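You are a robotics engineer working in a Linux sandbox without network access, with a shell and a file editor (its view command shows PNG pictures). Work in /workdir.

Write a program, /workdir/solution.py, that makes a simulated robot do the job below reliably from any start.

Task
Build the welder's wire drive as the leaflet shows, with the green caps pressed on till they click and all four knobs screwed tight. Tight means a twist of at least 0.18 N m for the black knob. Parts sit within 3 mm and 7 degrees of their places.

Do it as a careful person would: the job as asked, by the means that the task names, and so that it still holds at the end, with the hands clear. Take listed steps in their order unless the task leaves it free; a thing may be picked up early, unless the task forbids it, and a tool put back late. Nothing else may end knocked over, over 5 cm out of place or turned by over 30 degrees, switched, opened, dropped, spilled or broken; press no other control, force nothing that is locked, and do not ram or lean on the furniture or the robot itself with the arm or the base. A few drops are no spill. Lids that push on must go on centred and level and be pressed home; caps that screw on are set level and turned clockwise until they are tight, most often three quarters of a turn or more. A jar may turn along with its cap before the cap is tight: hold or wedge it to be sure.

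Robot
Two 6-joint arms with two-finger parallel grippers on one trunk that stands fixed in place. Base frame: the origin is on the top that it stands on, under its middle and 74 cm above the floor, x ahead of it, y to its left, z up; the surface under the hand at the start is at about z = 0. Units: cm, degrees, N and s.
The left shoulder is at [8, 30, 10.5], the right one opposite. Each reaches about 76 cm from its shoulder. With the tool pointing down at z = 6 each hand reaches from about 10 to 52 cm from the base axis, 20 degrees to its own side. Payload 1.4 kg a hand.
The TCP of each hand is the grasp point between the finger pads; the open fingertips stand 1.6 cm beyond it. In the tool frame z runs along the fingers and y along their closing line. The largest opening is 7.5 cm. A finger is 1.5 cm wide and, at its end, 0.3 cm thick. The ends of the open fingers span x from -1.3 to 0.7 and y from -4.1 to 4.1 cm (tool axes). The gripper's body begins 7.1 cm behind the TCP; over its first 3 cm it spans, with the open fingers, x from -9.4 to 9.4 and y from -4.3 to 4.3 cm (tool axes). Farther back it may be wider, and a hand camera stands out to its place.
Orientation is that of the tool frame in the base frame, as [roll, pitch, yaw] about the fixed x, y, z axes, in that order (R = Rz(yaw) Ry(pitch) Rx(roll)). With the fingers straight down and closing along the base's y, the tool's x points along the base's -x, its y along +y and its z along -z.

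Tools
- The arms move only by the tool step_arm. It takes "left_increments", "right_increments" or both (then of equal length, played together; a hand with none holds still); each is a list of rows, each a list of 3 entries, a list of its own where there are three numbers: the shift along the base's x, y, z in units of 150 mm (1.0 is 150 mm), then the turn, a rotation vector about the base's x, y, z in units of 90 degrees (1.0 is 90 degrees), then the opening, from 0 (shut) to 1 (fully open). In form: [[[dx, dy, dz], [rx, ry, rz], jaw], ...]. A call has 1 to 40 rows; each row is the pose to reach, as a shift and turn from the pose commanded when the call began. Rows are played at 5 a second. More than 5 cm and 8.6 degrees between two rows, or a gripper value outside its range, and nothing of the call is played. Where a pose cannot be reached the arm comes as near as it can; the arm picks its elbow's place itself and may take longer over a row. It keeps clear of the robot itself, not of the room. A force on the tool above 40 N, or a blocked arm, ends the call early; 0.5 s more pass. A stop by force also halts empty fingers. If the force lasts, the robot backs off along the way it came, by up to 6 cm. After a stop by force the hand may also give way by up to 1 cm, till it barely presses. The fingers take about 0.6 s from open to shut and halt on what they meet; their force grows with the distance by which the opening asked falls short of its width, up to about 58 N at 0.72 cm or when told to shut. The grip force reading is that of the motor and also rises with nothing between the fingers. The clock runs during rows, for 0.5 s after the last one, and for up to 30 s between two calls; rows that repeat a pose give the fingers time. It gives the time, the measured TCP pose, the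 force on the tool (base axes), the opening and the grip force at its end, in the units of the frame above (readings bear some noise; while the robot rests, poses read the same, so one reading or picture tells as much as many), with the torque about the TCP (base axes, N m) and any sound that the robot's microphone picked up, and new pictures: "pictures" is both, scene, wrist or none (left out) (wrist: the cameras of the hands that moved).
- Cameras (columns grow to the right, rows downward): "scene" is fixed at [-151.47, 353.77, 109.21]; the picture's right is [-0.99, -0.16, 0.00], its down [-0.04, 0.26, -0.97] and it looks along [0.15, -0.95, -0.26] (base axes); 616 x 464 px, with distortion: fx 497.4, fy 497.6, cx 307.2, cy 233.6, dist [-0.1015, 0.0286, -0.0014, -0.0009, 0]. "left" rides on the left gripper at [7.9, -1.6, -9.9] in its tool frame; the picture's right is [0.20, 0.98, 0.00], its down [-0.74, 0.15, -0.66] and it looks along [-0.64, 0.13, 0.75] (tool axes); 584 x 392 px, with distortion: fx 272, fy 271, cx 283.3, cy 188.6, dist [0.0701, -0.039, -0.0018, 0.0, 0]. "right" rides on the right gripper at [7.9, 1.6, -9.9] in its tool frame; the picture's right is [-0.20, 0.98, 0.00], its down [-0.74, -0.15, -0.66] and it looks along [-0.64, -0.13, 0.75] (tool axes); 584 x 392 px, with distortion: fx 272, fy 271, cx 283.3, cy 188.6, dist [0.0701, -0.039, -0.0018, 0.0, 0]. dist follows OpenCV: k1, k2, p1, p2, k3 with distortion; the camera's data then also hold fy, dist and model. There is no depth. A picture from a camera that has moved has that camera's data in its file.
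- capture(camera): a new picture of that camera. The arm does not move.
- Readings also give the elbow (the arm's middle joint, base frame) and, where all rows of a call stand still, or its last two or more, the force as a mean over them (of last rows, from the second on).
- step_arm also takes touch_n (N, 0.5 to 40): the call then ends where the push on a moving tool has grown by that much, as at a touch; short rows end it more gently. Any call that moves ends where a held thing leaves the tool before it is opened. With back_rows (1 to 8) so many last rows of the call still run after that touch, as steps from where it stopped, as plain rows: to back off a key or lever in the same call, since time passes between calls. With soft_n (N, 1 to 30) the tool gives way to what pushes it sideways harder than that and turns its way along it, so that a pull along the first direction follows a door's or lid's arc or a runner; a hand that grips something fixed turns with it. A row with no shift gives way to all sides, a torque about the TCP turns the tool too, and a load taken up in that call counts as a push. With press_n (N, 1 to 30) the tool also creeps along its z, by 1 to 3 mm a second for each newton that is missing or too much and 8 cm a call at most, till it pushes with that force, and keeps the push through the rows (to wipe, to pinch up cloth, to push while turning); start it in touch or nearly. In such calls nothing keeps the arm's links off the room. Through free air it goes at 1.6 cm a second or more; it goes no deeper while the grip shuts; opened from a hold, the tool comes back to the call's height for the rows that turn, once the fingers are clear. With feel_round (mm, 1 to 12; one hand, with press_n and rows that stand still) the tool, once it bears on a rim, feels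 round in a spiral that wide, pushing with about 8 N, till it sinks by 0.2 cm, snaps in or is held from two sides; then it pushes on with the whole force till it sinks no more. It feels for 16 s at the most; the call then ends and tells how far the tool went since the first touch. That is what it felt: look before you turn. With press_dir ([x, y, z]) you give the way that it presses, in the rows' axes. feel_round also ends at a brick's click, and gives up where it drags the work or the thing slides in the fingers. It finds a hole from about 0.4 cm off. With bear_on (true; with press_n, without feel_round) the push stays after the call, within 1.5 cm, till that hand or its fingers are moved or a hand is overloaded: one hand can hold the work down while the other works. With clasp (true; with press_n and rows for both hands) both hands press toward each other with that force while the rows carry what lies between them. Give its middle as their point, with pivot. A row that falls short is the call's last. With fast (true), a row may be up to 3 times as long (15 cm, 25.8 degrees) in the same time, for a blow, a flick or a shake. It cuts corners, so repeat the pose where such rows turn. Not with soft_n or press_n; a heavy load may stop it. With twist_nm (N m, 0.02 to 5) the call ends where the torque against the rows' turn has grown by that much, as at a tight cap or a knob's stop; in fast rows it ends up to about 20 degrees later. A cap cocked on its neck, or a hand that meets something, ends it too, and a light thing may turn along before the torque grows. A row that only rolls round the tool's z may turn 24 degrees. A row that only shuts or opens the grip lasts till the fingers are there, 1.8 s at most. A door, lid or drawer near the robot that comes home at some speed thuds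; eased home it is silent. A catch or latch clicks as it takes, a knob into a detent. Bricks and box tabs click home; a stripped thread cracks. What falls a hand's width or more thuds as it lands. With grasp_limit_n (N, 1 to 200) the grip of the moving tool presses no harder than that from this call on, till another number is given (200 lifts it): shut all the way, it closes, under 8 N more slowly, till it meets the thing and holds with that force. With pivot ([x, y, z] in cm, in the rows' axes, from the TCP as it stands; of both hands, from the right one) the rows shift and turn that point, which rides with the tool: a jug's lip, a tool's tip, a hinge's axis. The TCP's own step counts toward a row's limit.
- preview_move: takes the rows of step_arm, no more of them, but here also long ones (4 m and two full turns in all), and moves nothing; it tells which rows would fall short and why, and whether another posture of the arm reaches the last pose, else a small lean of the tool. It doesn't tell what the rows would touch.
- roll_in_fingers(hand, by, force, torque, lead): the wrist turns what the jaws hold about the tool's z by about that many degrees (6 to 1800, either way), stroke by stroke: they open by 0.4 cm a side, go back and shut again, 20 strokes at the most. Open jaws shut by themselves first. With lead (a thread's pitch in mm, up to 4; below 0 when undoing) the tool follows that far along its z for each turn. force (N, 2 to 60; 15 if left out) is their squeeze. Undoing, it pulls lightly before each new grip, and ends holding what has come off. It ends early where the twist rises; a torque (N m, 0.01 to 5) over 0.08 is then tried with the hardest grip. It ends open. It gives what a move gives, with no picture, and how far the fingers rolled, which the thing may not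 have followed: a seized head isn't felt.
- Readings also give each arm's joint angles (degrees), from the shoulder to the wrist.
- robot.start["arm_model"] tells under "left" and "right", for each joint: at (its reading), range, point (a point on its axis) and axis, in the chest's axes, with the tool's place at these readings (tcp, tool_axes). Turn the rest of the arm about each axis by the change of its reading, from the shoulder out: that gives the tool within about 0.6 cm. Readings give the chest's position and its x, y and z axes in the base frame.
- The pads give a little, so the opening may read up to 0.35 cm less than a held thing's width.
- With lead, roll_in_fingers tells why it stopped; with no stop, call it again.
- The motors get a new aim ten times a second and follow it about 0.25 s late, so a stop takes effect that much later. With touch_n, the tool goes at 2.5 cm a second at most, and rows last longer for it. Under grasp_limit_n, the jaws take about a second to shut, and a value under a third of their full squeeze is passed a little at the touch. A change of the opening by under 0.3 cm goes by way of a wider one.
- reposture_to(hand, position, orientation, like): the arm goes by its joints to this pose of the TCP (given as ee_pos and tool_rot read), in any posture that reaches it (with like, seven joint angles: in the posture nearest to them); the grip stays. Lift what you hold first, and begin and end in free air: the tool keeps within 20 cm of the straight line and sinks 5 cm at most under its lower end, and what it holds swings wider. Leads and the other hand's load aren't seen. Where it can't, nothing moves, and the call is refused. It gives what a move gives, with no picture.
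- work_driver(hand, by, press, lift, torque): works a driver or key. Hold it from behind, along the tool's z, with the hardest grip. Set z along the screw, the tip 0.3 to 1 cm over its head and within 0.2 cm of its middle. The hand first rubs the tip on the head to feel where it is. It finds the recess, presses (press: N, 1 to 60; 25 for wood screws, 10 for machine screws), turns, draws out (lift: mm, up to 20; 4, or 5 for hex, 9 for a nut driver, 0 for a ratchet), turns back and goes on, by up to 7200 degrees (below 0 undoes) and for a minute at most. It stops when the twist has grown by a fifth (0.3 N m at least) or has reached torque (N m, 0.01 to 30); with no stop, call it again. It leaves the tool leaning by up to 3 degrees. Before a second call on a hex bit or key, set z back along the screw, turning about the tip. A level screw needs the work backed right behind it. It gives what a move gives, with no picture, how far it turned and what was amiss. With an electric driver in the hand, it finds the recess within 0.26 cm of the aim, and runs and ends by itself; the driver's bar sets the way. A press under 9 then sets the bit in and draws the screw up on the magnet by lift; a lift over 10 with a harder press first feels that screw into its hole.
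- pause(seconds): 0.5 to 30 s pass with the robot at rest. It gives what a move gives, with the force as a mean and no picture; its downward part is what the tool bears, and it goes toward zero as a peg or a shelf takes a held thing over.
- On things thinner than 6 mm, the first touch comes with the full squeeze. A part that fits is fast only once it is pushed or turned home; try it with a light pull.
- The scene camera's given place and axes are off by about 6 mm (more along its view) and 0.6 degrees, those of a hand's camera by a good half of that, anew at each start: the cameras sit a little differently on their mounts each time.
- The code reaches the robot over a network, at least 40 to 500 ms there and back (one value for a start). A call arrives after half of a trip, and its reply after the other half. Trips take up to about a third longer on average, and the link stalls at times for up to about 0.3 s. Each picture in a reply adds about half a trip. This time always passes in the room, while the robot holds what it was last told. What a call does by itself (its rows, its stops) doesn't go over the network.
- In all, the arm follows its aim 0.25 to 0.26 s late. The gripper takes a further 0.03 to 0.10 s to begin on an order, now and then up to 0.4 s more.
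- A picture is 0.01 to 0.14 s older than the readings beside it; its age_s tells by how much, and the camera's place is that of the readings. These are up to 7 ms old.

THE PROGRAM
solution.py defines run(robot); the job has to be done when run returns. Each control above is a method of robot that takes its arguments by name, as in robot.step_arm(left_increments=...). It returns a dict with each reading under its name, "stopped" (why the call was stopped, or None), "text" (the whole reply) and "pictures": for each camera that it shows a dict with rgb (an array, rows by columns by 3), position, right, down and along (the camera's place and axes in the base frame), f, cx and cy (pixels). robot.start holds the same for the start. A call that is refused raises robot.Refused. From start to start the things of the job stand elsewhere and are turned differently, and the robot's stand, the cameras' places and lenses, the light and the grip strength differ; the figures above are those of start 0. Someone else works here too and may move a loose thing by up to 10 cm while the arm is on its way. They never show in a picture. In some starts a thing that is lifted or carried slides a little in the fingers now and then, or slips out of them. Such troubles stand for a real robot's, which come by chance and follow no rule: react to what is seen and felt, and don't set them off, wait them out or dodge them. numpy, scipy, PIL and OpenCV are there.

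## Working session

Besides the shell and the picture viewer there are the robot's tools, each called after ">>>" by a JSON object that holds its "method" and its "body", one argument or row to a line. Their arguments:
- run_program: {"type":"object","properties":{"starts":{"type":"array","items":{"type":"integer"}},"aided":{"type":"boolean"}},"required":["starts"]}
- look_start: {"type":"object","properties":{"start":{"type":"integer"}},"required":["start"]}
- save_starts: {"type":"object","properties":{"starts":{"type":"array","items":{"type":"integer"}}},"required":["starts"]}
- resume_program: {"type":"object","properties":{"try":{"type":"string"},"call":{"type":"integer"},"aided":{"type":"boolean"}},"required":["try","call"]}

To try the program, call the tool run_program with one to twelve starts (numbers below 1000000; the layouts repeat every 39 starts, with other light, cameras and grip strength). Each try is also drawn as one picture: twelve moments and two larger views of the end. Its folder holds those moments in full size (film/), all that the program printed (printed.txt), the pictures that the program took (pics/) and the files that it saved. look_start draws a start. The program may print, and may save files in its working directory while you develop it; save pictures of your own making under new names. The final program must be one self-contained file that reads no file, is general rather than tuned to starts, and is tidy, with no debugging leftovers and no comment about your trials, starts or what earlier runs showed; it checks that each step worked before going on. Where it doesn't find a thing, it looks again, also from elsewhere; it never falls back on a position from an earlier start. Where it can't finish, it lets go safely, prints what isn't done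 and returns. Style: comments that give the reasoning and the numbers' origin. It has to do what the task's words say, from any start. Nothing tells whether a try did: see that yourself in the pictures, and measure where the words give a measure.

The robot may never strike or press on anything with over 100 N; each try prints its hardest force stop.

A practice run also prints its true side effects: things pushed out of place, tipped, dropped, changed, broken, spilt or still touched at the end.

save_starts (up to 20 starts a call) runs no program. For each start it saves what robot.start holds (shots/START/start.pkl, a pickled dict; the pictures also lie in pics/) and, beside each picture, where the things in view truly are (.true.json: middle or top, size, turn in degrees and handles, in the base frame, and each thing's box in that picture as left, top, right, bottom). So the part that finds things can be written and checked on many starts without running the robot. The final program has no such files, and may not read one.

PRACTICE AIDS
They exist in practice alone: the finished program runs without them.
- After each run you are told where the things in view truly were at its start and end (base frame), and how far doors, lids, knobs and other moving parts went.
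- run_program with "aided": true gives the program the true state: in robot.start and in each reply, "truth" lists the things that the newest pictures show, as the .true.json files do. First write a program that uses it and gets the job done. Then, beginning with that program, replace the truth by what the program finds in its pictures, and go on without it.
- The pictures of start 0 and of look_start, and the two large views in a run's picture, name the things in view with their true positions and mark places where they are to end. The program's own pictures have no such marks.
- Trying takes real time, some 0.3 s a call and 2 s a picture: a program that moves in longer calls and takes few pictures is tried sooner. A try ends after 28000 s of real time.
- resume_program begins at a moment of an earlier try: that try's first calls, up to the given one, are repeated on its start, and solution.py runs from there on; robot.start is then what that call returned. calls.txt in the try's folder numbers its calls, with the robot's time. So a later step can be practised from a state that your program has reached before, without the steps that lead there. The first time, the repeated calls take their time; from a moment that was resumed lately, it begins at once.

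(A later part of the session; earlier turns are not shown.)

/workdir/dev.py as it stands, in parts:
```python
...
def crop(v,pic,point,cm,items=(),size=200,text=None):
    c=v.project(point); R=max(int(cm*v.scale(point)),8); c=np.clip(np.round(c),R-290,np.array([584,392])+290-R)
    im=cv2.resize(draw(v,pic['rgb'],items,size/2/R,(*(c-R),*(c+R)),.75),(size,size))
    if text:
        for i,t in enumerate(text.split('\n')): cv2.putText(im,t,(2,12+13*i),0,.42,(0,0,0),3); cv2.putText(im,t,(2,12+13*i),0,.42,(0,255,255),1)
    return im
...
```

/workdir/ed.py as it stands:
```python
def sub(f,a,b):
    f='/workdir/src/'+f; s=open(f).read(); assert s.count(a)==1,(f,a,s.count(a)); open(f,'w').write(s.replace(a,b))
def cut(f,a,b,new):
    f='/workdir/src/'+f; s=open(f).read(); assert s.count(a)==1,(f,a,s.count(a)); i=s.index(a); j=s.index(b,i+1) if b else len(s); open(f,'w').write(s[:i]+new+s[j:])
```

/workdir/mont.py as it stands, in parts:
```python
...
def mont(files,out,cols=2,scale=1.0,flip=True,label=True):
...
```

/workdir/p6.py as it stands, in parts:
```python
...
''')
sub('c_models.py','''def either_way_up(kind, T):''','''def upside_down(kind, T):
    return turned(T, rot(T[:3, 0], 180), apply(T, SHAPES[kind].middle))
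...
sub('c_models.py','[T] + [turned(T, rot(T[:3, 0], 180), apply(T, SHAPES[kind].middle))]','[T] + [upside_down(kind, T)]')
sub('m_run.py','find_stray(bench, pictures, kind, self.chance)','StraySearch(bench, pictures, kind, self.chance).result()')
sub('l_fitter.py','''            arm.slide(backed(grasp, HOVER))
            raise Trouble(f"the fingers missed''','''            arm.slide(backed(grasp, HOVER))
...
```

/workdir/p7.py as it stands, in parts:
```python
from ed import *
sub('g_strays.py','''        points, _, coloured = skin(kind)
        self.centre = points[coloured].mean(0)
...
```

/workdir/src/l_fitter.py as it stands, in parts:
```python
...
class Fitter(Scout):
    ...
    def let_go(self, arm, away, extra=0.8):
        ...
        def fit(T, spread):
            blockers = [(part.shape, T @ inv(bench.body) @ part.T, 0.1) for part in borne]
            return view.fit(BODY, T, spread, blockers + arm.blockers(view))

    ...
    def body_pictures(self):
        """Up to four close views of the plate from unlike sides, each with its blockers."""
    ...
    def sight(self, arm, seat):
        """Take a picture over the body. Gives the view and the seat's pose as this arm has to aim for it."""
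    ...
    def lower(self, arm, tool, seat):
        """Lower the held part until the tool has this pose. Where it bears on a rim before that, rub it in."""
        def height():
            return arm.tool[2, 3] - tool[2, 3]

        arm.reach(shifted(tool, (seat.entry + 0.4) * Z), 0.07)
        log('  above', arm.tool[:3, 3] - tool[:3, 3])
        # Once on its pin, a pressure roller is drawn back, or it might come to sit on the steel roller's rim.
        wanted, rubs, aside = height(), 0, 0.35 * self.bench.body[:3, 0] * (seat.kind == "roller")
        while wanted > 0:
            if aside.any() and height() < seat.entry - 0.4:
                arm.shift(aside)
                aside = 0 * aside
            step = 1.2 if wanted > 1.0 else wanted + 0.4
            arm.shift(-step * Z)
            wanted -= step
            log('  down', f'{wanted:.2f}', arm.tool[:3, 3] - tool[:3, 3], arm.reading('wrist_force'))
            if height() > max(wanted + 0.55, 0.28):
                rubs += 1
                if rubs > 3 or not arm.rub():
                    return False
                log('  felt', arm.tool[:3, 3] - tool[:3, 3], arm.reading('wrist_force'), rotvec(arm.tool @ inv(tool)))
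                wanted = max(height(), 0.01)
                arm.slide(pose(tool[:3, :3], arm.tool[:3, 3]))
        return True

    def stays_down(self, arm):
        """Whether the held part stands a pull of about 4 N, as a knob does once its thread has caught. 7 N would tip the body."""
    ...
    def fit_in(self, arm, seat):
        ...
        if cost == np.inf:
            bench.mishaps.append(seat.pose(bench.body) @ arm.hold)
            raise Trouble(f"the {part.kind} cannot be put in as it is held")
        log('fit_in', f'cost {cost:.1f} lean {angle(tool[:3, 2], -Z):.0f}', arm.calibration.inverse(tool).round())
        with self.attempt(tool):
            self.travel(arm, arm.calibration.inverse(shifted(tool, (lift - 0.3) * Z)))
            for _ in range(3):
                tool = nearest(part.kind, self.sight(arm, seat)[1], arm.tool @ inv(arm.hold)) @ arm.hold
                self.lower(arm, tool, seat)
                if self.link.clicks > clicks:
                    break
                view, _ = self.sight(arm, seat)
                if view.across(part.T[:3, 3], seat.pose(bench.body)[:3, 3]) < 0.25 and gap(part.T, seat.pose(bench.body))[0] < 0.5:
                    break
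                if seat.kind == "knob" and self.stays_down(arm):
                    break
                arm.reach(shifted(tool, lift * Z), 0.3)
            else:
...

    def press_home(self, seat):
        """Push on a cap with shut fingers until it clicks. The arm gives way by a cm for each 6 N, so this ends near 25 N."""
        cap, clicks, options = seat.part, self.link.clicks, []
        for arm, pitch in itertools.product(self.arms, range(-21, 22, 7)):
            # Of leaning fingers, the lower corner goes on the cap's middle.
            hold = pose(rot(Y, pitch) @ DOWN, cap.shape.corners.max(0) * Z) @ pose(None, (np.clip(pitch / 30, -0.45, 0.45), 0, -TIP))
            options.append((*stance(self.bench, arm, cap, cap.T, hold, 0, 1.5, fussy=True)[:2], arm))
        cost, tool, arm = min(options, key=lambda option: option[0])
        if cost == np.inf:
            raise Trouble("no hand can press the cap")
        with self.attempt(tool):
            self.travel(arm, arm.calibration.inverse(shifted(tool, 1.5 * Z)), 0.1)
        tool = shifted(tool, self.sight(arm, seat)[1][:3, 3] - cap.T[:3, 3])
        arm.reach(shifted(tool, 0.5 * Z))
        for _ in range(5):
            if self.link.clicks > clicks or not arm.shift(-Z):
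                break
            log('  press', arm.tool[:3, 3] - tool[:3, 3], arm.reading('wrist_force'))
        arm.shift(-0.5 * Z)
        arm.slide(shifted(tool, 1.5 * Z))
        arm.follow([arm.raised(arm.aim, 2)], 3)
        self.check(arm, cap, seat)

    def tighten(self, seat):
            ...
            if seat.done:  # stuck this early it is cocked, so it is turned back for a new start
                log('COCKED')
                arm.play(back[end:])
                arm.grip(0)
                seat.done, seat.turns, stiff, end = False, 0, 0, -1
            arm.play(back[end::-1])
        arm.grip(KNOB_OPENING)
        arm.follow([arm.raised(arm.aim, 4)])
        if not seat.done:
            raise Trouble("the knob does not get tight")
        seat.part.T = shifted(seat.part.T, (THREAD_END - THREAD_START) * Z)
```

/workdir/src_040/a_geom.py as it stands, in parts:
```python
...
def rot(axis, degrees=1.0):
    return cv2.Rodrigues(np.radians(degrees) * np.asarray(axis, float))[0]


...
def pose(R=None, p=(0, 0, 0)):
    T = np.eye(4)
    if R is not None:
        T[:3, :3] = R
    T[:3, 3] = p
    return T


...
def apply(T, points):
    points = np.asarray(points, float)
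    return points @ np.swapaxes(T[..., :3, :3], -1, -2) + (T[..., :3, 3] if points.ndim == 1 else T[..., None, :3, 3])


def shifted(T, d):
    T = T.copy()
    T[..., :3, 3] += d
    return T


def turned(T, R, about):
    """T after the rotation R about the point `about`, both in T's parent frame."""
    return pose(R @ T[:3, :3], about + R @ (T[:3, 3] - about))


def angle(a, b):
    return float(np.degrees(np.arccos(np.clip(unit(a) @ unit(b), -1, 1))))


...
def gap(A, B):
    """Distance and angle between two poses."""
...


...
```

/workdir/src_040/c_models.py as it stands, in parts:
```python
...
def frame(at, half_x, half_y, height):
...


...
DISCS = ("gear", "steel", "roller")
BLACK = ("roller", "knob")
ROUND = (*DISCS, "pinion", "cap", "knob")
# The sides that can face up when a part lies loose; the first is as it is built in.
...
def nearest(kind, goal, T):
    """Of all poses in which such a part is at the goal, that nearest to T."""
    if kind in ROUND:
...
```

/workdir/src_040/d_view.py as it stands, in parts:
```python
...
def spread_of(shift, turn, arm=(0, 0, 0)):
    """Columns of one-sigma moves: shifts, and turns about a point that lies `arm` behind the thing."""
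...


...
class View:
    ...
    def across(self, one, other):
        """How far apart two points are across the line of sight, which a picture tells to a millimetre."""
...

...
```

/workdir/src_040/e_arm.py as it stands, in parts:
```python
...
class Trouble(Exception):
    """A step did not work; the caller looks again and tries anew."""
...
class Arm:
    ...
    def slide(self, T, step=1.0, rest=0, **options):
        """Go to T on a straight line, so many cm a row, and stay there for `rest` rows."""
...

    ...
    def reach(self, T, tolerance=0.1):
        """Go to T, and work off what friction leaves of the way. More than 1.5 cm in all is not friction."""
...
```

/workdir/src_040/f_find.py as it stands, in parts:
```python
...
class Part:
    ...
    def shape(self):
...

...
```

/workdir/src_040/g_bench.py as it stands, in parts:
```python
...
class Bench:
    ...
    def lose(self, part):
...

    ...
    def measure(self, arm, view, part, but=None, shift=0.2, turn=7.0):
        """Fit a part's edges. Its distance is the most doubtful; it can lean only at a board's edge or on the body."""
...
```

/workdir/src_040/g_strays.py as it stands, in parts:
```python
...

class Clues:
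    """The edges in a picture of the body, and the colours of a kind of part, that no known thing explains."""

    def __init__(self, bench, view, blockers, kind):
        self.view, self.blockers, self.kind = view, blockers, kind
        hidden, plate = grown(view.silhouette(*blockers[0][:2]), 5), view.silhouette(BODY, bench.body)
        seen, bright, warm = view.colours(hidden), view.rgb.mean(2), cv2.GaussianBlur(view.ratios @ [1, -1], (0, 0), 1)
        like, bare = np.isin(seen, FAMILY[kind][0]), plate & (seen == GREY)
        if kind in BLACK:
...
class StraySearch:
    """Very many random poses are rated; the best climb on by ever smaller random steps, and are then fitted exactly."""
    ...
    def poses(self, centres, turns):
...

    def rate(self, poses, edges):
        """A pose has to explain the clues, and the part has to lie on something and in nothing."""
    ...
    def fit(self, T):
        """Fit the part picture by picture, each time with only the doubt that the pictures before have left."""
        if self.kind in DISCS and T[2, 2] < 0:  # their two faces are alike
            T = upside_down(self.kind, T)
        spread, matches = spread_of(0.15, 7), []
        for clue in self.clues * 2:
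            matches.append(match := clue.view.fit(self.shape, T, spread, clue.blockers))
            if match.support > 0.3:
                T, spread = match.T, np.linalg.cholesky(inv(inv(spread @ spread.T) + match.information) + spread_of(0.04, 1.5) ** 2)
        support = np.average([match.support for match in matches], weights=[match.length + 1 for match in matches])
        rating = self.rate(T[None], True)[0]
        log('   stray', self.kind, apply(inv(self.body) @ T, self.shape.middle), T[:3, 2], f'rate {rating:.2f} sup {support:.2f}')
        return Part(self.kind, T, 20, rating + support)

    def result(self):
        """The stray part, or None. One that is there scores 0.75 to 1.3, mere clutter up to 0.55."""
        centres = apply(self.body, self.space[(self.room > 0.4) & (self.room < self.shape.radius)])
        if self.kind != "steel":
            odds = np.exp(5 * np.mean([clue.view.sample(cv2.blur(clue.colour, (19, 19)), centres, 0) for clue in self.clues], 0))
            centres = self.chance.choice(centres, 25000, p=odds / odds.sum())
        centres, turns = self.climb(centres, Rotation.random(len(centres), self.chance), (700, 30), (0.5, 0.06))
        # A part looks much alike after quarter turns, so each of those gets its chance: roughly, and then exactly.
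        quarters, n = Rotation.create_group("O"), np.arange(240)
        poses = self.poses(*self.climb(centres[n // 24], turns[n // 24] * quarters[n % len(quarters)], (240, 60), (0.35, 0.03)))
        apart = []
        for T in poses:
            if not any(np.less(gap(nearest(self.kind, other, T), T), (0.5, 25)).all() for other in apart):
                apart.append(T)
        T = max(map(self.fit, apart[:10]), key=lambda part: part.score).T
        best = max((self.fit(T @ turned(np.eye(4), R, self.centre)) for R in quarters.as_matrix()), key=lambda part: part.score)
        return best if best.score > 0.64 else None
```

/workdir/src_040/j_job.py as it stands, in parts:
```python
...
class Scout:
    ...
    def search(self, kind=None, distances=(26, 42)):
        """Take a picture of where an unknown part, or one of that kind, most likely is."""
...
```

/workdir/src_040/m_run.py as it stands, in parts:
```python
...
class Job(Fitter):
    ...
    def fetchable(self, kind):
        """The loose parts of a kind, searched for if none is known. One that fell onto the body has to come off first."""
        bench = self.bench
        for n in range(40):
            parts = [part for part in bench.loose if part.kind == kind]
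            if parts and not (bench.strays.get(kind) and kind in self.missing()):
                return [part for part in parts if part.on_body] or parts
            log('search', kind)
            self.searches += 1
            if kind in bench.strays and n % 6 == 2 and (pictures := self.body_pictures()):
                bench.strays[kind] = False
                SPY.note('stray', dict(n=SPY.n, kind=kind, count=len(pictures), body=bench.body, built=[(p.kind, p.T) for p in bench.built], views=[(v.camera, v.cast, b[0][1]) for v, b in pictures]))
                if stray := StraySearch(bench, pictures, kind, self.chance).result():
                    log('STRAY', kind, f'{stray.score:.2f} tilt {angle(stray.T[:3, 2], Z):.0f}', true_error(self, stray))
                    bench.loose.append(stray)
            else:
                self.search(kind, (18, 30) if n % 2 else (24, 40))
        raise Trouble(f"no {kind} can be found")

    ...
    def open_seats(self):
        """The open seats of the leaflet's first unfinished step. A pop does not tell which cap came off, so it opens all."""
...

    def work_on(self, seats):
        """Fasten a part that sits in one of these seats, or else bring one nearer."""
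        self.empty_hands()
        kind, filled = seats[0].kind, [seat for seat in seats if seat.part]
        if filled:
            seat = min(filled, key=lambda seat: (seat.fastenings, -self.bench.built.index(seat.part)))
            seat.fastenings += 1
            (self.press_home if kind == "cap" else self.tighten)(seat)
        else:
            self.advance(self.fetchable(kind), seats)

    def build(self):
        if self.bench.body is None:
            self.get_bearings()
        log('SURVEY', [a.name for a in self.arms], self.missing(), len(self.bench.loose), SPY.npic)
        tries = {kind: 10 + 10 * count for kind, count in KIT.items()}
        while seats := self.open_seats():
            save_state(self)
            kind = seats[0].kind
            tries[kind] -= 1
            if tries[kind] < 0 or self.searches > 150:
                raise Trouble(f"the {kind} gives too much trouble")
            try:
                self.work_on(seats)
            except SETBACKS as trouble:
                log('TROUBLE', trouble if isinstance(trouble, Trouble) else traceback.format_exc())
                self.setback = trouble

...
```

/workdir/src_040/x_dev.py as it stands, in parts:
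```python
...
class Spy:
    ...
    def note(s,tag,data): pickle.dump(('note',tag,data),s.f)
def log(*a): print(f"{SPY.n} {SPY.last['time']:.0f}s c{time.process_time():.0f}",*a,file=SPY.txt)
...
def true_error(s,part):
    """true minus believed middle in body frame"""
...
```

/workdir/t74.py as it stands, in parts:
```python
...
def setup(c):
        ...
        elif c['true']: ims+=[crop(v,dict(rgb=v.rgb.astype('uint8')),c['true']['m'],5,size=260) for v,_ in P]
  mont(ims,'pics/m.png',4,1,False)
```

```bash
cd /workdir && cat > t81.py <<'E'
from t74 import *
import collections
R=collections.defaultdict(list)
for c in [c for c in C if len(c['built'])>5][::2]:
    b,P=setup(c)
    for p in b.built:
        if p.kind not in('yellow','orange','tensioner'): continue
        row=[]
        for T in p.T, shifted(turned(p.T,rot(p.T[:3,1],80),p.middle),.4*Z), shifted(turned(p.T,rot(p.T[:3,0],20),p.middle),.35*Z):
            M=[v.fit(p.shape,T,spread_of(.08,2.5),[x for x in bl if x[1] is not p.T]) for v,bl in P]
            row.append(np.average([m.support for m in M],weights=[m.length+1 for m in M]))
        R[p.kind].append(row+[sum(m.length for m in M)])
for k,v in R.items(): print(k,len(v),np.percentile(v,[0,10,50,90,100],axis=0).T.round(2).tolist())
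E
python t81.py; grep -E "^(3[45][0-9]|4[2-6][0-9]) " runs/040_start179/log.txt | cut -c1-140 | head -50
```

```text
tensioner 48 [[0.36, 0.53, 0.57, 0.61, 0.65], [0.14, 0.18, 0.24, 0.3, 0.35], [0.3, 0.39, 0.45, 0.49, 0.53], [491.53, 718.8, 901.86, 1219.37, 1486.14]]
yellow 43 [[0.27, 0.53, 0.57, 0.62, 0.64], [0.22, 0.26, 0.31, 0.37, 0.4], [0.2, 0.28, 0.36, 0.43, 0.47], [447.26, 659.13, 914.97, 1138.38, 1360.81]]
orange 21 [[0.43, 0.51, 0.55, 0.6, 0.61], [0.22, 0.24, 0.27, 0.3, 0.33], [0.23, 0.27, 0.29, 0.34, 0.36], [524.63, 675.05, 796.1, 875.0, 897.16]]
340 546s c63   down 0.56 [-0.12  0.17  1.28] [1.5, -2.0, 7.9]
341 547s c63     rub 0.60 0.29 [ 0.29  0.02 -0.57] [0.3  0.86 0.03] [-1.0, 0.8, -0.9]
341 547s c63   felt [0.17 0.19 0.71] [-1.0, 0.8, -0.9] [0.27 0.7  0.17]
343 549s c63   down -0.40 [0.11 0.2  0.07] [0.2, -1.9, 6.3]
344 549s c63   hold w 3.61 sup [0.4  0.42] [-0.19 -0.02  0.16] [-0.06  0.11 -2.56]
344 549s c63   body sup 0.48 [ 0.05  0.01 -0.  ] [-0.13 -0.16  0.31]
344 549s c63   part [-0.01 -0.06 -0.11] tilt 0.6 
349 555s c63   body sup 0.48 [ 0.06  0.01 -0.01] [-0.1   0.08  0.28]
349 555s c64   RESULT steel sup 0.48 off 0.05 turn 1.6 
349 555s c64 STATE 555.0 call 350
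349 555s c64 search steel
353 565s c66 TROUBLE there is no way to take the steel
353 565s c66 STATE 564.7 call 354
355 572s c67 TROUBLE the steel is not where it was
355 572s c67 STATE 571.9 call 356
357 579s c68 TROUBLE there is no way to take the steel
357 579s c69 STATE 578.9 call 358
357 579s c69 search steel
359 586s c69 search steel
421 756s c88 search steel
423 761s c88 search steel
427 772s c90 TROUBLE there is no way to take the steel
427 772s c90 STATE 772.3 call 428
429 778s c91 TROUBLE the steel is not where it was
429 778s c92 STATE 778.4 call 430
429 778s c92 search steel
431 784s c92 search steel
435 791s c94 TROUBLE the steel is not where it was
435 791s c94 STATE 791.3 call 436
435 791s c94 search steel
439 800s c96 TROUBLE there is no way to take the steel
439 800s c96 STATE 800.0 call 440
441 806s c97 TROUBLE the steel is not where it was
441 806s c97 STATE 806.1 call 442
441 806s c97 search steel
445 815s c99 approach steel [ 50.43 -81.4    1.11] 0 right cost 40.3 lean 46 score 4.7 [0.14 5.13] True 
449 820s c99   at grasp [ 0.01 -0.09 -0.9 ]
454 828s c99 TROUBLE the fingers missed the steel
454 828s c99 STATE 828.0 call 455
456 831s c100 approach steel [ 54.01 -84.74   0.25] 0 right cost 47.2 lean 68 score 4.2 [ 4.8  19.49] True 
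456 831s c100 TROUBLE there is no way to take the steel
456 831s c100 STATE 830.6 call 457
458 837s c101 TROUBLE there is no way to take the steel
458 837s c101 STATE 837.0 call 459
458 837s c101 search steel
460 840s c101 search steel
462 843s c102 search steel
464 848s c102 search steel
466 852s c103 search steel
468 860s c103 search steel
```

```bash
cd /workdir && cat src/i_grasps.py; cat t60.py
```

```text
# ----------------------------------------------------------------------------
# Planning: how to hold a part, and by way of which places on the table it gets to its seat.
# ----------------------------------------------------------------------------
HOVER = 4.5  # the hand waits this far behind a grasp, where its camera sees the whole part
LIFT = 1.2  # a part waits this far above its post or frame
HOP = 2.0  # the cost of picking a part up once more; all other costs are weighed against this


def backed(tool, distance):
    return shifted(tool, -distance * tool[..., :3, 2])


class Holds:
    """All holds in which only the pads touch a kind of part. Each is the tool's pose in the part's frame."""

    def __init__(self, kind):
        found = []
        for point, line, width, (x, depth), risk in PINCHES[kind] + [(*pinch, (0, 0.35), 3) for pinch in MAKESHIFTS.get(kind, [])]:
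            balls = np.vstack([hand_balls(width + extra) for extra in (0.3, 1.5)])
            for y, pitch in itertools.product([line, -line][:1 + (len(likenesses(kind)) == 1)], np.arange(0, 360, 7.5)):
                z = rot(y, pitch) @ (np.cross(y, X) if y[2] else -Z)
                hold = pose(np.c_[np.cross(y, z), y, z], point) @ pose(None, (-x, 0, depth - TIP))
                if (SHAPES[kind].distance(apply(hold, balls[:, :3])) > balls[:, 3]).all():
                    found.append((hold, width, risk, balls))
        self.poses, self.widths, self.risks, balls = map(np.array, zip(*found))
        self.grasps = likenesses(kind)[:, None] @ self.poses
        ups = (rests(kind)[:, None, None] @ self.grasps)[..., 2, :]
        heights = np.einsum("rlhi,hbi->rlhb", ups[..., :3], balls[..., :3]) + ups[..., 3:]
        self.above_table = (heights > 1.3 * balls[..., 3]).all(-1)
        # A part let go with a tilt of up to 15 degrees falls into its rest, so one hold can stand in for its neighbours.
        y, z = self.poses[:, :3, 1], self.poses[:, :3, 2]
        tilts = np.degrees(np.arccos(np.clip(z @ z.T, -1, 1)))
        self.swaps = np.where((y @ y.T > 0.99) & (self.risks == self.risks[:, None]) & (tilts < 16), (tilts / 9) ** 2, np.inf)


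holds = functools.lru_cache(maxsize=None)(Holds)


def tightness(slack):
    """The cost of having only this share of the room that is wanted."""
    return np.where(slack > 0.1, np.maximum(1.6 / (abs(slack) + 0.1) - 0.5, 0), np.inf)


def strain(arm, tools, lift, fussy=False):
    """The cost of tool poses for their lean, their reach and the nearness of joint limits, on the way there too."""
    postures = arm.calibration.inverse(np.array([tools, shifted(tools, lift * Z), backed(tools, HOVER * (not fussy))]), rough=True)
    lean = np.degrees(np.arccos(np.clip(-tools[..., 2, 2], -1, 1))) / 47  # a little beyond this the camera grazes the table
    far = np.maximum(np.linalg.norm(tools[..., :2, 3] - arm.base[:2], axis=-1) - 35, 0) / 25
    stretch = np.maximum(STRETCHED - postures[..., 2].min(0), 0) / 9
    return tightness(arm.model.margin(postures).min(0) / 11) + lean ** 8 + stretch ** 2 + (lean ** 2 + far ** 2) * (1 + 5 * fussy)


def crowding(bench, arm, tools, opening, part, hover=0.0):
    """The cost of tool poses for the nearness of other things and of mishaps, and whether the robot might refuse each.

    The hand's corners stand out of its balls, so coarser balls want more room.
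    """
    points, radii = arm.bulk(arm.calibration.inverse(tools), round(opening, 1))
    if hover:  # on the way down the blades stay in their own track, but the rest of the hand does not
        points = np.hstack([points] + [points[:, radii > 1.3] - way * tools[:, None, :3, 2] for way in (hover / 2, hover)])
        radii = np.r_[radii, np.tile(radii[radii > 1.3], 2)]
    room = bench.clearance(points, part, reach=7) - bench.caution * (radii + np.minimum(0.3 * radii, 0.35))
    own = np.min([own_room(bench, arm, arm.calibration.inverse(backed(tools, way)), round(opening)) for way in {0, hover}], 0)
    sunk = np.maximum((1.3 * radii - bench.floor.above_ground(points, margin=0.5)) * (1 + radii), 0).max(1)
    shy = sum(5 * np.exp(-np.sum(((tools - tool) * [1.6, 1.6, 1.6, 0.3]) ** 2, (1, 2))) for tool in bench.mishaps)
    return (tightness((room / np.minimum(0.2 + 0.25 * radii, 0.7)).min(1)) + tightness(np.maximum(own - 0.5, 0.13 + own / 20))
            + np.where(sunk < 0.9 / bench.caution ** 2, 7 * sunk, np.inf) + shy), own < 1.5


def stance(bench, arm, part, T, hold, width, lift, fussy=False):
    """The cost, tool pose and opening of the best way to have a part at the pose T in this hold."""
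    tools, hover = T @ likenesses(part.kind) @ hold, HOVER * (not fussy)
    costs, options = strain(arm, tools, lift, fussy), []
    tools, costs = tools[costs < np.inf], costs[costs < np.inf]
    for extra, risk in ([(0.6, 0)] if fussy else [(1.5, 0), (0.8, 1.2)]) if len(tools) else []:
        crowded, doubtful = crowding(bench, arm, tools, width + extra, part, hover)
        options += zip(costs + risk + crowded, tools, itertools.repeat(width + extra), doubtful)
    for cost, tool, opening, doubtful in sorted(options, key=lambda option: option[0]):
        if cost < np.inf and (not doubtful or arm.may_pass([backed(tool, way) for way in np.linspace(hover, 0, 5)], opening)):
            return cost, tool, opening
    return np.inf, None, None


def stroke(bench, arms, knob, opening):
    """The arm that can turn a knob farthest in one go, and its tool poses, clockwise. Far out, a slight lean helps."""
    # With the tips 3.1 cm above the plate, the pads cover the knob's lobes all its way down.
    pinch, options = apply(bench.body, apply(inv(bench.body), knob.middle) * [1, 1, 0] + 3.5 * Z), []
    for arm, lean in itertools.product(arms, (0, 2, 4, 6)):
        tools = pose(rot(unit(np.cross(pinch - arm.base, Z)), lean), pinch) @ spins(-8, -360) @ pose(DOWN, (TIP - 0.4) * Z)
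        free = arm.model.margin(arm.calibration.inverse(tools)) > 3
        if free.any():
            free &= crowding(bench, arm, tools, opening - 0.4, knob)[0] < np.inf
            order = np.roll(np.arange(len(free)), -np.argmin(free))
            longest = max(np.split(order, np.flatnonzero(~free[order])), key=len)[1:]
            options.append((len(longest) * (1 - lean / 9), arm, tools[longest]))
    merit, arm, tools = max(options, key=lambda option: option[0], default=(0, None, None))
    if merit < 2.5:
        raise Trouble("no hand can turn the knob")
    return arm, tools


def places(bench, arms, part):
    """Poses in which a part could be set down on free, even ground near each arm and between them, with their rests."""
    floor, radius = bench.floor, part.shape.radius
    even = (abs(floor.board) > radius + 1.5) & (depth_in(floor.unknown) < -radius - 2) & (CELLS[..., 0] > 10)
    cells = (CELLS + BOARD_HEIGHT * (floor.board > 0)[..., None] * Z)[::5, ::5][even[::5, ::5]]
    room = np.min([bench.clearance(cells + z * Z, part, reach=10) for z in (1, 6)], 0)
    awkward = [np.maximum(abs(np.linalg.norm(cells - arm.base, axis=1) - 30) - 5, 0) / 3 for arm in arms]
    spots = []
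    for drawback in awkward + [sum(awkward)]:
        merit = np.minimum(room, 9) - drawback - 99 * (room < radius + 2)
        for _ in range(3 if len(cells) else 0):
            spots.append(np.argmax(merit))
            merit[np.linalg.norm(cells - cells[spots[-1]], axis=1) < 9] -= 20
    found = [(pose(None, cells[spot]) @ spin @ rest, n) for spot in set(spots) for n, rest in enumerate(rests(part.kind))
             for spin in spins(360 if part.kind in ROUND and abs(rest[2, 2]) > 0.9 else 45)]
    return [np.array(column) for column in zip(*found)] if found else (np.zeros((0, 4, 4)), np.zeros(0, int))


def least_strain(arms, kind, poses, allowed, lift, fussy=False):
    """The strain of the best likeness, for each pose of a part, each arm and each hold."""
    grasps = holds(kind).grasps
    at, like, hold = np.nonzero(allowed & (np.einsum("pi,lhi->plh", poses[:, 2, :3], grasps[..., :3, 2]) < -0.48))
    costs = np.full((len(poses), len(arms), grasps.shape[1]), np.inf)
    for n, arm in enumerate(arms):
        np.minimum.at(costs[:, n], (at, hold), strain(arm, poses[at] @ grasps[like, hold], lift, fussy))
    return costs


class Route:
    """The cheapest way of a part to its seat, or with no seat just into a hand.

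    Stops on the table pass it to the other hand or set it upright. The first hop is made by `arm`, which opens to
    `opening` and takes the part in `hold`, where it is `width` wide. It lets go at the pose `drop`, where the part
    then has the pose `stop`. Both are None if there is no stop.
    """

    def __init__(self, bench, arms, part, seat):
        self.bench, self.arms, self.part, self.seat, self.stances = bench, arms, part, seat, {}
        # The measured height is less sure than that the part lies on the table or on a board.
        bottom = apply(part.T, part.shape.corners)[:, 2].min()
        level = bottom if bottom > 2.2 else bench.level(part)
        # The nodes: the seat, where the part lies, and then the stops.
        self.poses = np.array([seat.pose(bench.body) if seat else part.T, shifted(part.T, (level - bottom) * Z)])
        self.costs, risks = least_strain(arms, part.kind, self.poses, True, 1), holds(part.kind).risks
        self.costs[0] = least_strain(arms, part.kind, self.poses[:1], risks < 3, seat.entry + LIFT, fussy=True) if seat else 0
        self.cost = self.solve()
        if seat and self.cost >= self.costs[0].min() + self.costs[1].min() + 2 * HOP + 0.5:
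            poses, numbers = places(bench, arms, part)
            self.poses = np.vstack([self.poses, poses])
            self.costs = np.vstack([self.costs, least_strain(arms, part.kind, poses, holds(part.kind).above_table[numbers], 3)])
            self.cost = self.solve()

    def stance(self, node, arm, hold):
        if node == 0 and not self.seat:
            return 0, None, None
        held, lift = holds(self.part.kind), self.seat.entry + LIFT if node == 0 else 1 if node == 1 else 3
        return stance(self.bench, self.arms[arm], self.part, self.poses[node], held.poses[hold], held.widths[hold], lift, node == 0)

    def solve(self):
        """Find the best way by strain alone, add the crowding along it, which is slow to reckon, and repeat until it stays best."""
        held = holds(self.part.kind)
        missed = np.array([self.bench.misses[self.part.kind, width] for width in held.widths]) ** 2
        detours = np.linalg.norm(self.poses[:, None, :3, 3] - self.poses[:2, :3, 3], axis=2).sum(1) / 100
        for _ in range(400):
            value = np.full(len(self.poses), np.inf)
            seating = self.costs[0] + 3 * held.risks * bool(self.seat)
            for _ in range(5):
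                arriving = self.costs + value[:, None, None]
                arriving[1] = np.inf
                stopping = arriving.min(0)[:, None] + held.swaps
                leaving = self.costs + np.minimum(seating, stopping.min(2)) + held.risks + HOP + detours[:, None, None]
                leaving[1] += missed
                value[1:] = leaving[1:].min((1, 2))
            if value[1] == np.inf:
                break
            way, node = [], 1
            while node and len(way) < 10:
                arm, hold = np.unravel_index(leaving[node].argmin(), leaving[node].shape)
                swap = stopping[arm, hold].argmin()
                direct = seating[arm, hold] <= stopping[arm, hold, swap]
                way += [(node, arm, hold), (0, arm, hold) if direct else (arriving[:, arm, swap].argmin(), arm, swap)]
                node = way[-1][0]
            if all(key in self.stances for key in way):
                (_, arm, hold), (node, _, _) = way[:2]
                self.arm, self.width = self.arms[arm], held.widths[hold]
                _, tool, self.opening = self.stances[way[0]]
                self.hold = inv(self.poses[1]) @ tool
                self.stop, self.drop = (self.poses[node], self.stances[way[1]][1]) if node else (None, None)
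                return value[1]
            for key in set(way) - set(self.stances):
                self.stances[key] = self.stance(*key)
                self.costs[key] = self.stances[key][0]
        return np.inf
"""t60.py run n kind : stance cost of every hold at the part, at low caution, and routes"""
from dev import *
run,n,kind=sys.argv[1:4]; s=job_at(run,int(n)); b=s.bench; H=holds(kind)
seat=[x for x in s.seats if x.kind==kind and not x.part][0]
if seat.on and not seat.on.part: seat.on.part=Part('arm',seat.on.pose(b.body))
for p in [p for p in b.loose if p.kind==kind]:
  for b.caution in 1,.7:
    r=Route(b,s.arms,p,None); r2=Route(b,s.arms,p,seat); print(p.middle,p.rest,'caution',b.caution,'hand',r.cost,'seat',r2.cost)
    out=[]
    for a in range(len(s.arms)):
        for h in np.flatnonzero(least_strain(s.arms,kind,r.poses,True,1)[1,a]<np.inf):
            c,T,o=r.stance(1,a,h)
            if c<np.inf: out.append((round(c,1),s.arms[a].name,H.widths[h],H.risks[h],round(angle(T[:3,2],-Z)),s.arms[a].calibration.inverse(T).round(),H.above_table[:,:,h].any(1)))
    for o in sorted(out,key=lambda o:o[0])[:4]: print('   ',*o)
```

```bash
cd /workdir && python - <<'E'
from ed import *
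sub('l_fitter.py','''        while wanted > 0:
''','''        while wanted > -0.3:
''')
cut('l_fitter.py','''                self.lower(arm, tool, seat)
''','''    def press_home''','''                down = self.lower(arm, tool, seat)
                if self.link.clicks > clicks:  # the cap is home, and would now lift its arm along
                    break
                view, goal = self.sight(arm, seat)[0], seat.pose(bench.body)
                if view.across(part.T[:3, 3], goal[:3, 3]) < 0.25 and gap(part.T, goal)[0] < (0.5 if down else 0.33):
                    break
                if seat.kind == "knob" and self.stays_down(arm):
                    break
                arm.reach(shifted(tool, lift * Z), 0.3)
            else:
                bench.strays = dict.fromkeys(bench.strays, True)  # one that was overlooked may be in the way
                raise Trouble(f"the {part.kind} does not go in")
            if seat.on:  # the pressure arm is at its place when the rollers touch; this pushes it there with about 3 N
                sideways = seat.on.part.T[:3, 1]
                arm.slide(shifted(arm.tool, -0.9 * (sideways @ bench.body[:3, 0]) * sideways - 0.2 * Z), 0.25, rest=1)
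            self.let_go(arm, min(lift, 2.5) * Z)
            bench.built.append(bench.loose.pop())
            seat.part, seat.done = part, seat.kind not in FASTENED
            self.check(arm, seat)

    def find_stray(self, kind, likely=()):
        """A part of this kind that is on the body but not on the map, or None. It may well have one of the `likely` poses."""
        pictures = self.body_pictures()
        SPY.note('stray', dict(n=SPY.n, kind=kind, count=len(pictures), body=self.bench.body, built=[(p.kind, p.T) for p in self.bench.built], views=[(v.camera, v.cast, b[0][1]) for v, b in pictures]))
        self.bench.strays[kind] = not pictures
        return StraySearch(self.bench, pictures, kind, self.chance).result(likely) if pictures else None

    def check(self, arm, seat):
        """Look whether a seat's part sits in it. One that does shows about half of its edges, within 0.2 cm and 5 degrees."""
        part = seat.part
        with contextlib.suppress(Trouble):
            view, _ = self.sight(arm, seat)
            part.T = nearest(part.kind, seat.pose(self.bench.body), part.T)
            match = self.bench.measure(arm, view, part, shift=0.15, turn=5)
            off = view.across(apply(match.T, part.shape.middle), part.middle)
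            turn = gap(match.T, nearest(part.kind, part.T, match.T))[1]
            log('  RESULT', part.kind, f'sup {match.support:.2f} off {off:.2f} turn {turn:.1f}', true_error(self, part))
            if match.support > 0.35 and off < 0.25 and turn < 6:
                return
        self.second_look(seat)

    def second_look(self, seat):
        """One picture can mislead, so a doubtful part is found afresh from several sides. Out of its seat, it is loose again."""
        bench, part = self.bench, seat.part
        bench.built.remove(part)
        found = self.find_stray(part.kind, [part.T])
        log('  SECOND', part.kind, found and (found.score, np.array(gap(found.T, nearest(part.kind, part.T, found.T)))))
        leeway = 0.55 if seat.kind in FASTENED or seat.on else 0.3  # these still stand proud, or swing with their arm
        if found and np.less(gap(found.T, nearest(part.kind, seat.pose(bench.body), found.T)), (leeway, 6)).all():
            bench.built.append(part)
            return
        seat.part, seat.done = None, False
        if found:
            bench.loose.append(found)
        else:
            bench.lose(part)
        raise Trouble(f"the {part.kind} does not sit right")

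''')
sub('l_fitter.py','self.check(arm, cap, seat)','self.check(arm, seat)')
sub('c_models.py','''ROUND = (*DISCS, "pinion", "cap", "knob")''','''FASTENED = ("cap", "knob")
ROUND = (*DISCS, *FASTENED, "pinion")''')
cut('m_run.py','''            if kind in bench.strays and n % 6 == 2''','''        raise Trouble(f"no {kind} can be found")''','''            if kind not in bench.strays or n % 6 != 2:
                self.search(kind, (18, 30) if n % 2 else (24, 40))
            elif stray := self.find_stray(kind):
                log('STRAY', kind, f'{stray.score:.2f} tilt {angle(stray.T[:3, 2], Z):.0f}', true_error(self, stray))
                bench.loose.append(stray)
''')
sub('g_strays.py','def result(self):','def result(self, likely):')
sub('g_strays.py','map(self.fit, apart[:10])','map(self.fit, [*likely, *apart[:10]])')
sub('g_strays.py','''        support = np.average([match.support for match in matches], weights=[match.length + 1 for match in matches])
        rating = self.rate(T[None], True)[0]
''','''        support, rating = joint_support(matches), self.rate(T[None], True)[0]
''')
sub('g_strays.py','''class Clues:''','''def joint_support(matches):
    return sum(match.support * match.length for match in matches) / (sum(match.length for match in matches) + 1)


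class Clues:''')
sub('m_run.py','''    def work_on(self, seats):''','''    def inspect(self):
        """Look over the finished drive, as a finger may have tipped a part that only stands in a frame. Gives the open seats."""
        pictures = self.body_pictures()
        for seat in [seat for seat in self.seats if seat.kind in ("tensioner", "yellow", "orange")]:
            part = seat.part
            matches = [view.fit(part.shape, part.T, spread_of(0.08, 2.5), [other for other in blockers if other[1] is not part.T])
                       for view, blockers in pictures]
            log('inspect', part.kind, f'{joint_support(matches):.2f}')
            if joint_support(matches) < 0.46:  # it is about 0.56 for a seated part, and 0.3 for a tipped one
                with contextlib.suppress(Trouble):
                    self.second_look(seat)
        return self.open_seats()

    def work_on(self, seats):''')
sub('m_run.py','while seats := self.open_seats():','while seats := self.open_seats() or self.inspect():')
E
grep -n "def cut" -A8 ed.py | head -12; sed -i 's/\.result()/.result([])/' t75.py
cat > t82.py <<'E'
from t74 import *
cs=[c for c in C if len(c['built'])>9]
for c in cs[int(sys.argv[1])::max(len(cs)//4*2,2)]+cs[-1-int(sys.argv[1]):][:1]:
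    for k in dict(c['built']):
        if k in('gear','arm','pinion') and c is not cs[0]: continue
        i=[x for x,_ in c['built']].index(k); T=c['built'][i][1]
        b,P=setup({**c,'built':c['built'][:i]+c['built'][i+1:]}); p=StraySearch(b,P,k,np.random.default_rng(1)).result([T])
        print(c['n'],c['kind'][:3],k,p and np.round([p.score,*gap(p.T,nearest(k,T,p.T))],2),end=' | ',flush=True)
E
(python t82.py 0 > o0.txt 2>&1 & python t82.py 1 > o1.txt 2>&1; wait); cat o0.txt o1.txt
```

```text
3:def cut(f,a,b,new):
4-    f='/workdir/src/'+f; s=open(f).read(); assert s.count(a)==1,(f,a,s.count(a)); i=s.index(a); j=s.index(b,i+1) if b else len(s); open(f,'w').write(s[:i]+new+s[j:])
1108 ste pinion [0.96 0.04 0.08] | 1108 ste gear [0.97 0.09 0.93] | 1108 ste arm [0.95 0.08 1.12] | 1108 ste tensioner [0.84 0.09 2.96] | 1108 ste yellow [0.86 0.11 1.68] | 1108 ste orange [0.82 0.04 0.71] | 1700 rol tensioner [0.88 0.12 2.12] | 1700 rol yellow [0.9  0.09 2.24] | 1700 rol orange [0.87 0.11 2.64] | 1700 rol steel [0.73 0.03 0.56] | 1700 rol roller [0.98 0.08 0.77] | 2065 kno tensioner [0.81 0.08 2.49] | 2065 kno yellow [0.71 0.02 2.51] | 2065 kno orange [0.95 0.06 1.69] | 2065 kno steel [0.94 0.11 0.91] | 2065 kno roller [0.73 0.56 1.75] | 2065 kno cap [1.02 0.54 2.09] | 2065 kno knob None | 2065 kno tensioner [0.81 0.08 2.49] | 2065 kno yellow [0.71 0.02 2.51] | 2065 kno orange [0.95 0.06 1.69] | 2065 kno steel [0.94 0.11 0.91] | 2065 kno roller [0.73 0.56 1.75] | 2065 kno cap [1.02 0.54 2.09] | 2065 kno knob None | 1153 ste tensioner [0.78 0.17 3.43] | 1153 ste yellow [0.89 0.14 3.27] | 1153 ste orange None | 1722 rol tensioner [0.82 0.12 1.25] | 1722 rol yellow [0.87 0.08 1.41] | 1722 rol orange [0.82 0.08 2.72] | 1722 rol steel [0.71 0.08 1.22] | 1722 rol roller [1.03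 0.05 0.37] | 2047 kno tensioner None | 2047 kno yellow [0.94 0.01 1.48] | 2047 kno orange [0.86 0.02 0.8 ] | 2047 kno steel [0.9  0.13 0.25] | 2047 kno roller None | 2047 kno cap [1.1  0.49 0.9 ] | 2047 kno knob None | 
```

```bash
cd /workdir && cat > t83.py <<'E'
from t74 import *
ims=[]
for n,k in (2065,'knob'),(2047,'knob'),(1153,'orange'),(2047,'tensioner'),(2047,'roller'):
    c=[c for c in C if c['n']==n][0]; i=[x for x,_ in c['built']].index(k); T=c['built'][i][1]
    b,P=setup({**c,'built':c['built'][:i]+c['built'][i+1:]}); dev.log=print; p=StraySearch(b,P,k,np.random.default_rng(1)).fit(T)
    ims+=[crop(v,dict(rgb=v.rgb.astype('uint8')),p.middle,4,[(p.shape,p.T,bl,(0,255,255))],200,str(c['n'])) for v,bl in P]
mont(ims,'pics/m.png',8,1,False)
E
python t83.py
```

```text
   stray knob [4.24 8.52 3.9 ] [-0.27  0.05  0.96] rate -0.12 sup 0.20
   stray knob [3.96 8.21 3.98] [-0. -0.  1.] rate -0.14 sup 0.16
   stray orange [-0.55  0.06  1.3 ] [-0.04  0.02  1.  ] rate 0.12 sup 0.35
   stray tensioner [4.94 3.63 1.06] [0.02 0.02 1.  ] rate 0.06 sup 0.38
   stray roller [1.18 3.55 1.7 ] [-0.13  0.16  0.98] rate 0.13 sup 0.33
```

View /workdir/pics/m.png

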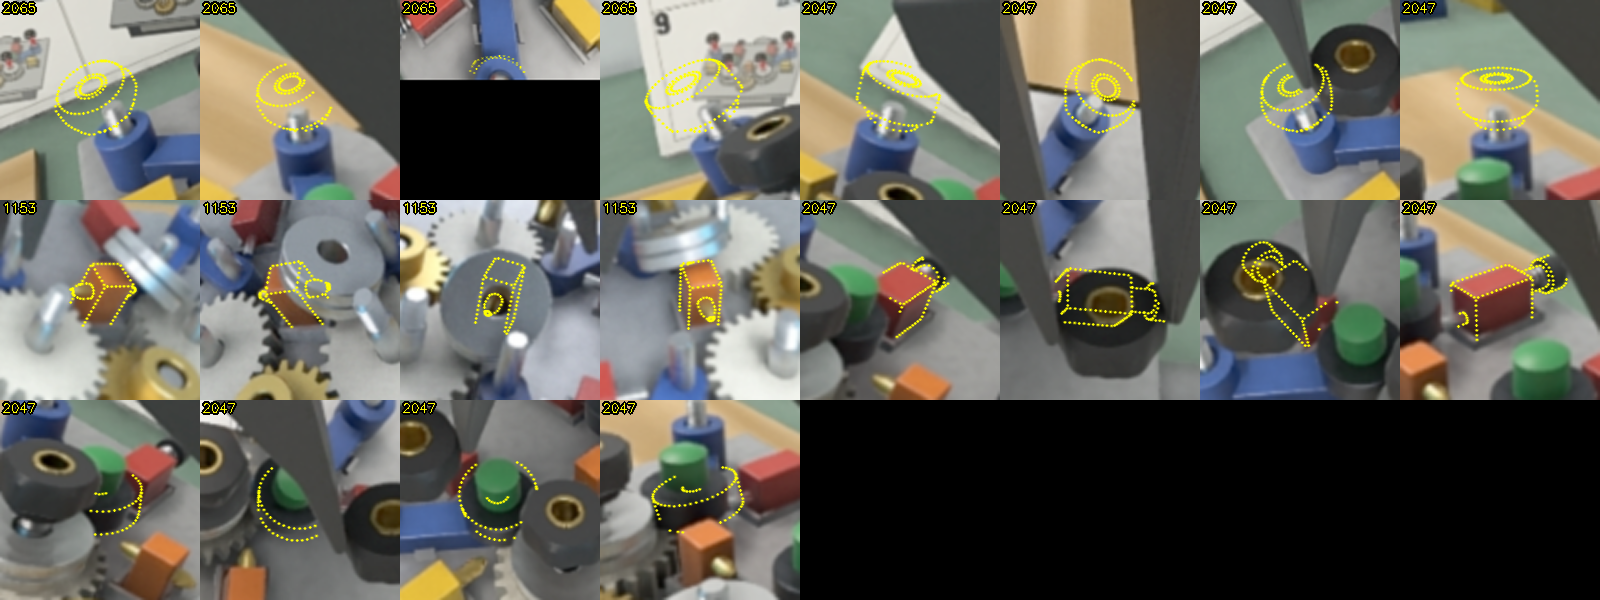

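```bash
cd /workdir && python - <<'E'
from ed import *
sub('g_strays.py','return best if best.score > 0.64 else None','return best if best.score > 0.64 else next((part for part in map(self.fit, likely) if part.score > 0.4), None)')
sub('g_strays.py','One that is there scores 0.75 to 1.3, mere clutter up to 0.55.','In plain view it scores over 0.7, half hidden 0.45; the best of all clutter scores up to 0.55.')
sub('l_fitter.py','leeway = 0.55 if seat.kind in FASTENED or seat.on else 0.3  # these still stand proud, or swing with their arm','leeway = 0.8 if seat.kind in FASTENED or seat.on else 0.3  # these sink as they are fastened, or swing with their arm')
sub('l_fitter.py','''        if not seat.done:
            raise Trouble("the knob''','''        if not seat.done:
            self.second_look(seat)
            raise Trouble("the knob''')
E
awk '$1>=655 && $1<=720' runs/040_start171/log.txt | cut -c1-120 | tail -32; echo; awk '$1>=840 && $1<=975' runs/040_start186/log.txt | grep -v "stroke\|twist" | cut -c1-120 | awk '/ rub /{c++; if(c%5) next} {print}'
```

```text
655 1116s c97 STATE 1116.2 call 737
657 1125s c102 approach knob [23.29 15.85  1.83] 0 right cost 3.9 lean 15 score 20.7 [0.25 3.66] False 
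665 1135s c102   at grasp [-0.09 -0.02  0.11]
668 1138s c102   hold w 2.58 sup [0.64 0.23 0.64] [ 0.02 -0.03 -0.11] [-0.12 -0.23 -0.69]
668 1138s c102 fit_in cost 0.7 lean 15 [ 40.   0. 105.  57.  89.  -8.]
670 1142s c102   hold w 2.58 sup [0.63 0.63] [ 0.03  0.   -0.02] [-1.13  0.03 -4.29]
670 1142s c102   body sup 0.45 [ 0.07 -0.04 -0.01] [-0.07  0.09 -0.15]
670 1142s c102   part [0.18 0.71 1.73] tilt 0.8 
675 1147s c102   above [-0.07 -0.1   0.97]
676 1149s c102   down -0.40 [-0.05 -0.01  0.19] [0.9, 1.1, 4.2]
677 1149s c102   hold w 2.58 sup [0.61 0.61] [-0.03 -0.    0.04] [0.63 0.05 2.35]
677 1149s c102   body sup 0.44 [ 0.04 -0.01 -0.01] [-0.16  0.02 -0.29]
677 1149s c102   part [-0.   -0.02  0.17] tilt 0.4 
682 1154s c103   body sup 0.46 [ 0.04  0.06 -0.07] [ 0.02 -0.13  0.13]
682 1154s c103   RESULT knob sup 0.62 off 0.12 turn 0.7 
682 1154s c103 STATE 1154.1 call 770
682 1154s c103 tighten right 248 lean 0
684 1160s c103   body sup 0.55 [-0.01  0.    0.01] [-0.36  0.07  0.14]
689 1167s c104 TROUBLE the knob does not get tight
689 1167s c104 STATE 1167.3 call 777
689 1167s c104 tighten right 248 lean 0
691 1170s c104   body sup 0.55 [ 0.04 -0.09 -0.01] [-0.39  0.06 -0.03]
698 1184s c104    stroke 0.67 lag 0.06 [-0.04  0.09 -0.1 ] [4.0, -0.2, 8.1] 0.08
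703 1206s c104    stroke 1.33 lag 0.14 [ 0.04 -0.21 -0.63] [2.2, -1.0, 5.0] 0.13
708 1228s c105    stroke 2.00 lag 0.08 [ 0.11 -0.21 -0.65] [-0.7, -0.4, 1.6] 0.03
713 1248s c105    stroke 2.67 lag 0.16 [ 0.04 -0.23 -0.63] [1.1, 0.0, 4.2] 0.08
718 1268s c105    stroke 3.33 lag 0.10 [ 0.09 -0.28 -0.62] [2.9, 0.0, 6.8] 0.12

841 1390s c108   felt [0.1  0.01 0.01] [-3.0, -3.1, -2.0] [-0.14  0.06 -0.2 ]
843 1392s c108   down -0.40 [ 0.09 -0.02 -0.04] [1.8, -1.0, 2.8]
844 1392s c108   hold w 2.55 sup [0.59 0.6 ] [-0.02 -0.01  0.03] [-0.33 -0.02 -1.26]
844 1392s c108   body sup 0.51 [-0.04  0.15  0.13] [0.27 0.58 0.32]
844 1392s c109   part [ 0.15 -0.06 -0.11] tilt 0.3 
849 1397s c109   body sup 0.51 [-0.03  0.12  0.09] [0.18 0.36 0.05]
849 1397s c109   RESULT knob sup 0.65 off 0.04 turn 0.4 
849 1397s c109 STATE 1396.9 call 1199
849 1397s c109 tighten right 248 lean 0
851 1402s c109   body sup 0.49 [-0.1   0.31 -0.28] [-0.78  0.92  0.61]
904 1566s c110    >> stopped in row 5 (right hand): the torque grew by the amount asked; the commanded pose is now the m
918 1578s c110 STATE 1578.5 call 1268
920 1584s c111 approach knob [ 43.71 -62.9    2.27] 0 right cost 5.6 lean 23 score 18.5 [0.65 1.6 ] False 
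930 1596s c111   at grasp [-0.24  0.05 -0.04]
933 1599s c111   hold w 2.60 sup [0.16 0.21 0.68] [-0.91 -0.02 -0.25] [0.33 0.08 0.81]
933 1599s c111 fit_in cost 1.5 lean 23 [-21.   5. 102.  58.  92.   8.]
935 1602s c111   hold w 2.60 sup [0.65 0.65] [-0.  0. -0.] [-0.43 -0.04 -1.12]
935 1602s c112   body sup 0.00 [-9. -9.  0.] [0. 0. 0.]
935 1602s c112 TROUBLE the body does not show as it should
938 1608s c112   hold w 2.55 sup [0.45 0.63] [-0.15 -0.01  0.07] [ 2.02 -7.65  3.65]
940 1612s c112   set down [ 8.39 -2.69  0.3 ] [-3.58  3.03  0.29] [-0.6, 0.7, 16.2]
943 1619s c113   hold w 2.55 sup [0.67 0.67] [-0.01 -0.    0.01] [ 0.91 -0.03  3.41]
946 1624s c113   set down [ 11.69 -60.38   0.38] [-0.54 -0.23  0.28] [-0.3, 4.1, 4.2]
954 1634s c114 approach knob [ 11.3  -60.59   0.95] 0 right cost 4.1 lean 15 score 18.8 [ 0.49 10.03] False 
956 1637s c114 approach knob [ 11.35 -60.61   0.94] 0 right cost 4.1 lean 15 score 18.8 [0.06 2.56] False 
961 1643s c114   at grasp [-0.    0.06  0.09]
964 1646s c114   hold w 2.58 sup [0.7  0.27 0.7 ] [-0.05 -0.03 -0.19] [ 0.27 -0.24  0.5 ]
964 1646s c114 fit_in cost 1.6 lean 15 [-22.  15.  89.  72.  80. -37.]
966 1650s c115   hold w 2.58 sup [0.69 0.69] [-0.   -0.    0.01] [ 0.1  -0.06  0.24]
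966 1650s c115   body sup 0.51 [-0.21 -0.02  0.06] [-0.06  0.48 -1.07]
966 1650s c115   part [-0.1  -0.21  1.94] tilt 1.0 
972 1656s c115   above [-0.06 -0.01  0.91]
973 1658s c115   down -0.40 [-0.   -0.    0.01] [1.5, -1.1, 3.1]
974 1658s c115   hold w 2.58 sup [0.62 0.62] [-0.01  0.    0.01] [-0.22 -0.03 -0.94]
974 1658s c115   body sup 0.50 [-0.24 -0.04  0.06] [-0.16  0.25 -1.36]
974 1658s c115 BODY MOVED
974 1658s c115   part [ 0.13  0.05 -0.03] tilt 0.2 
```

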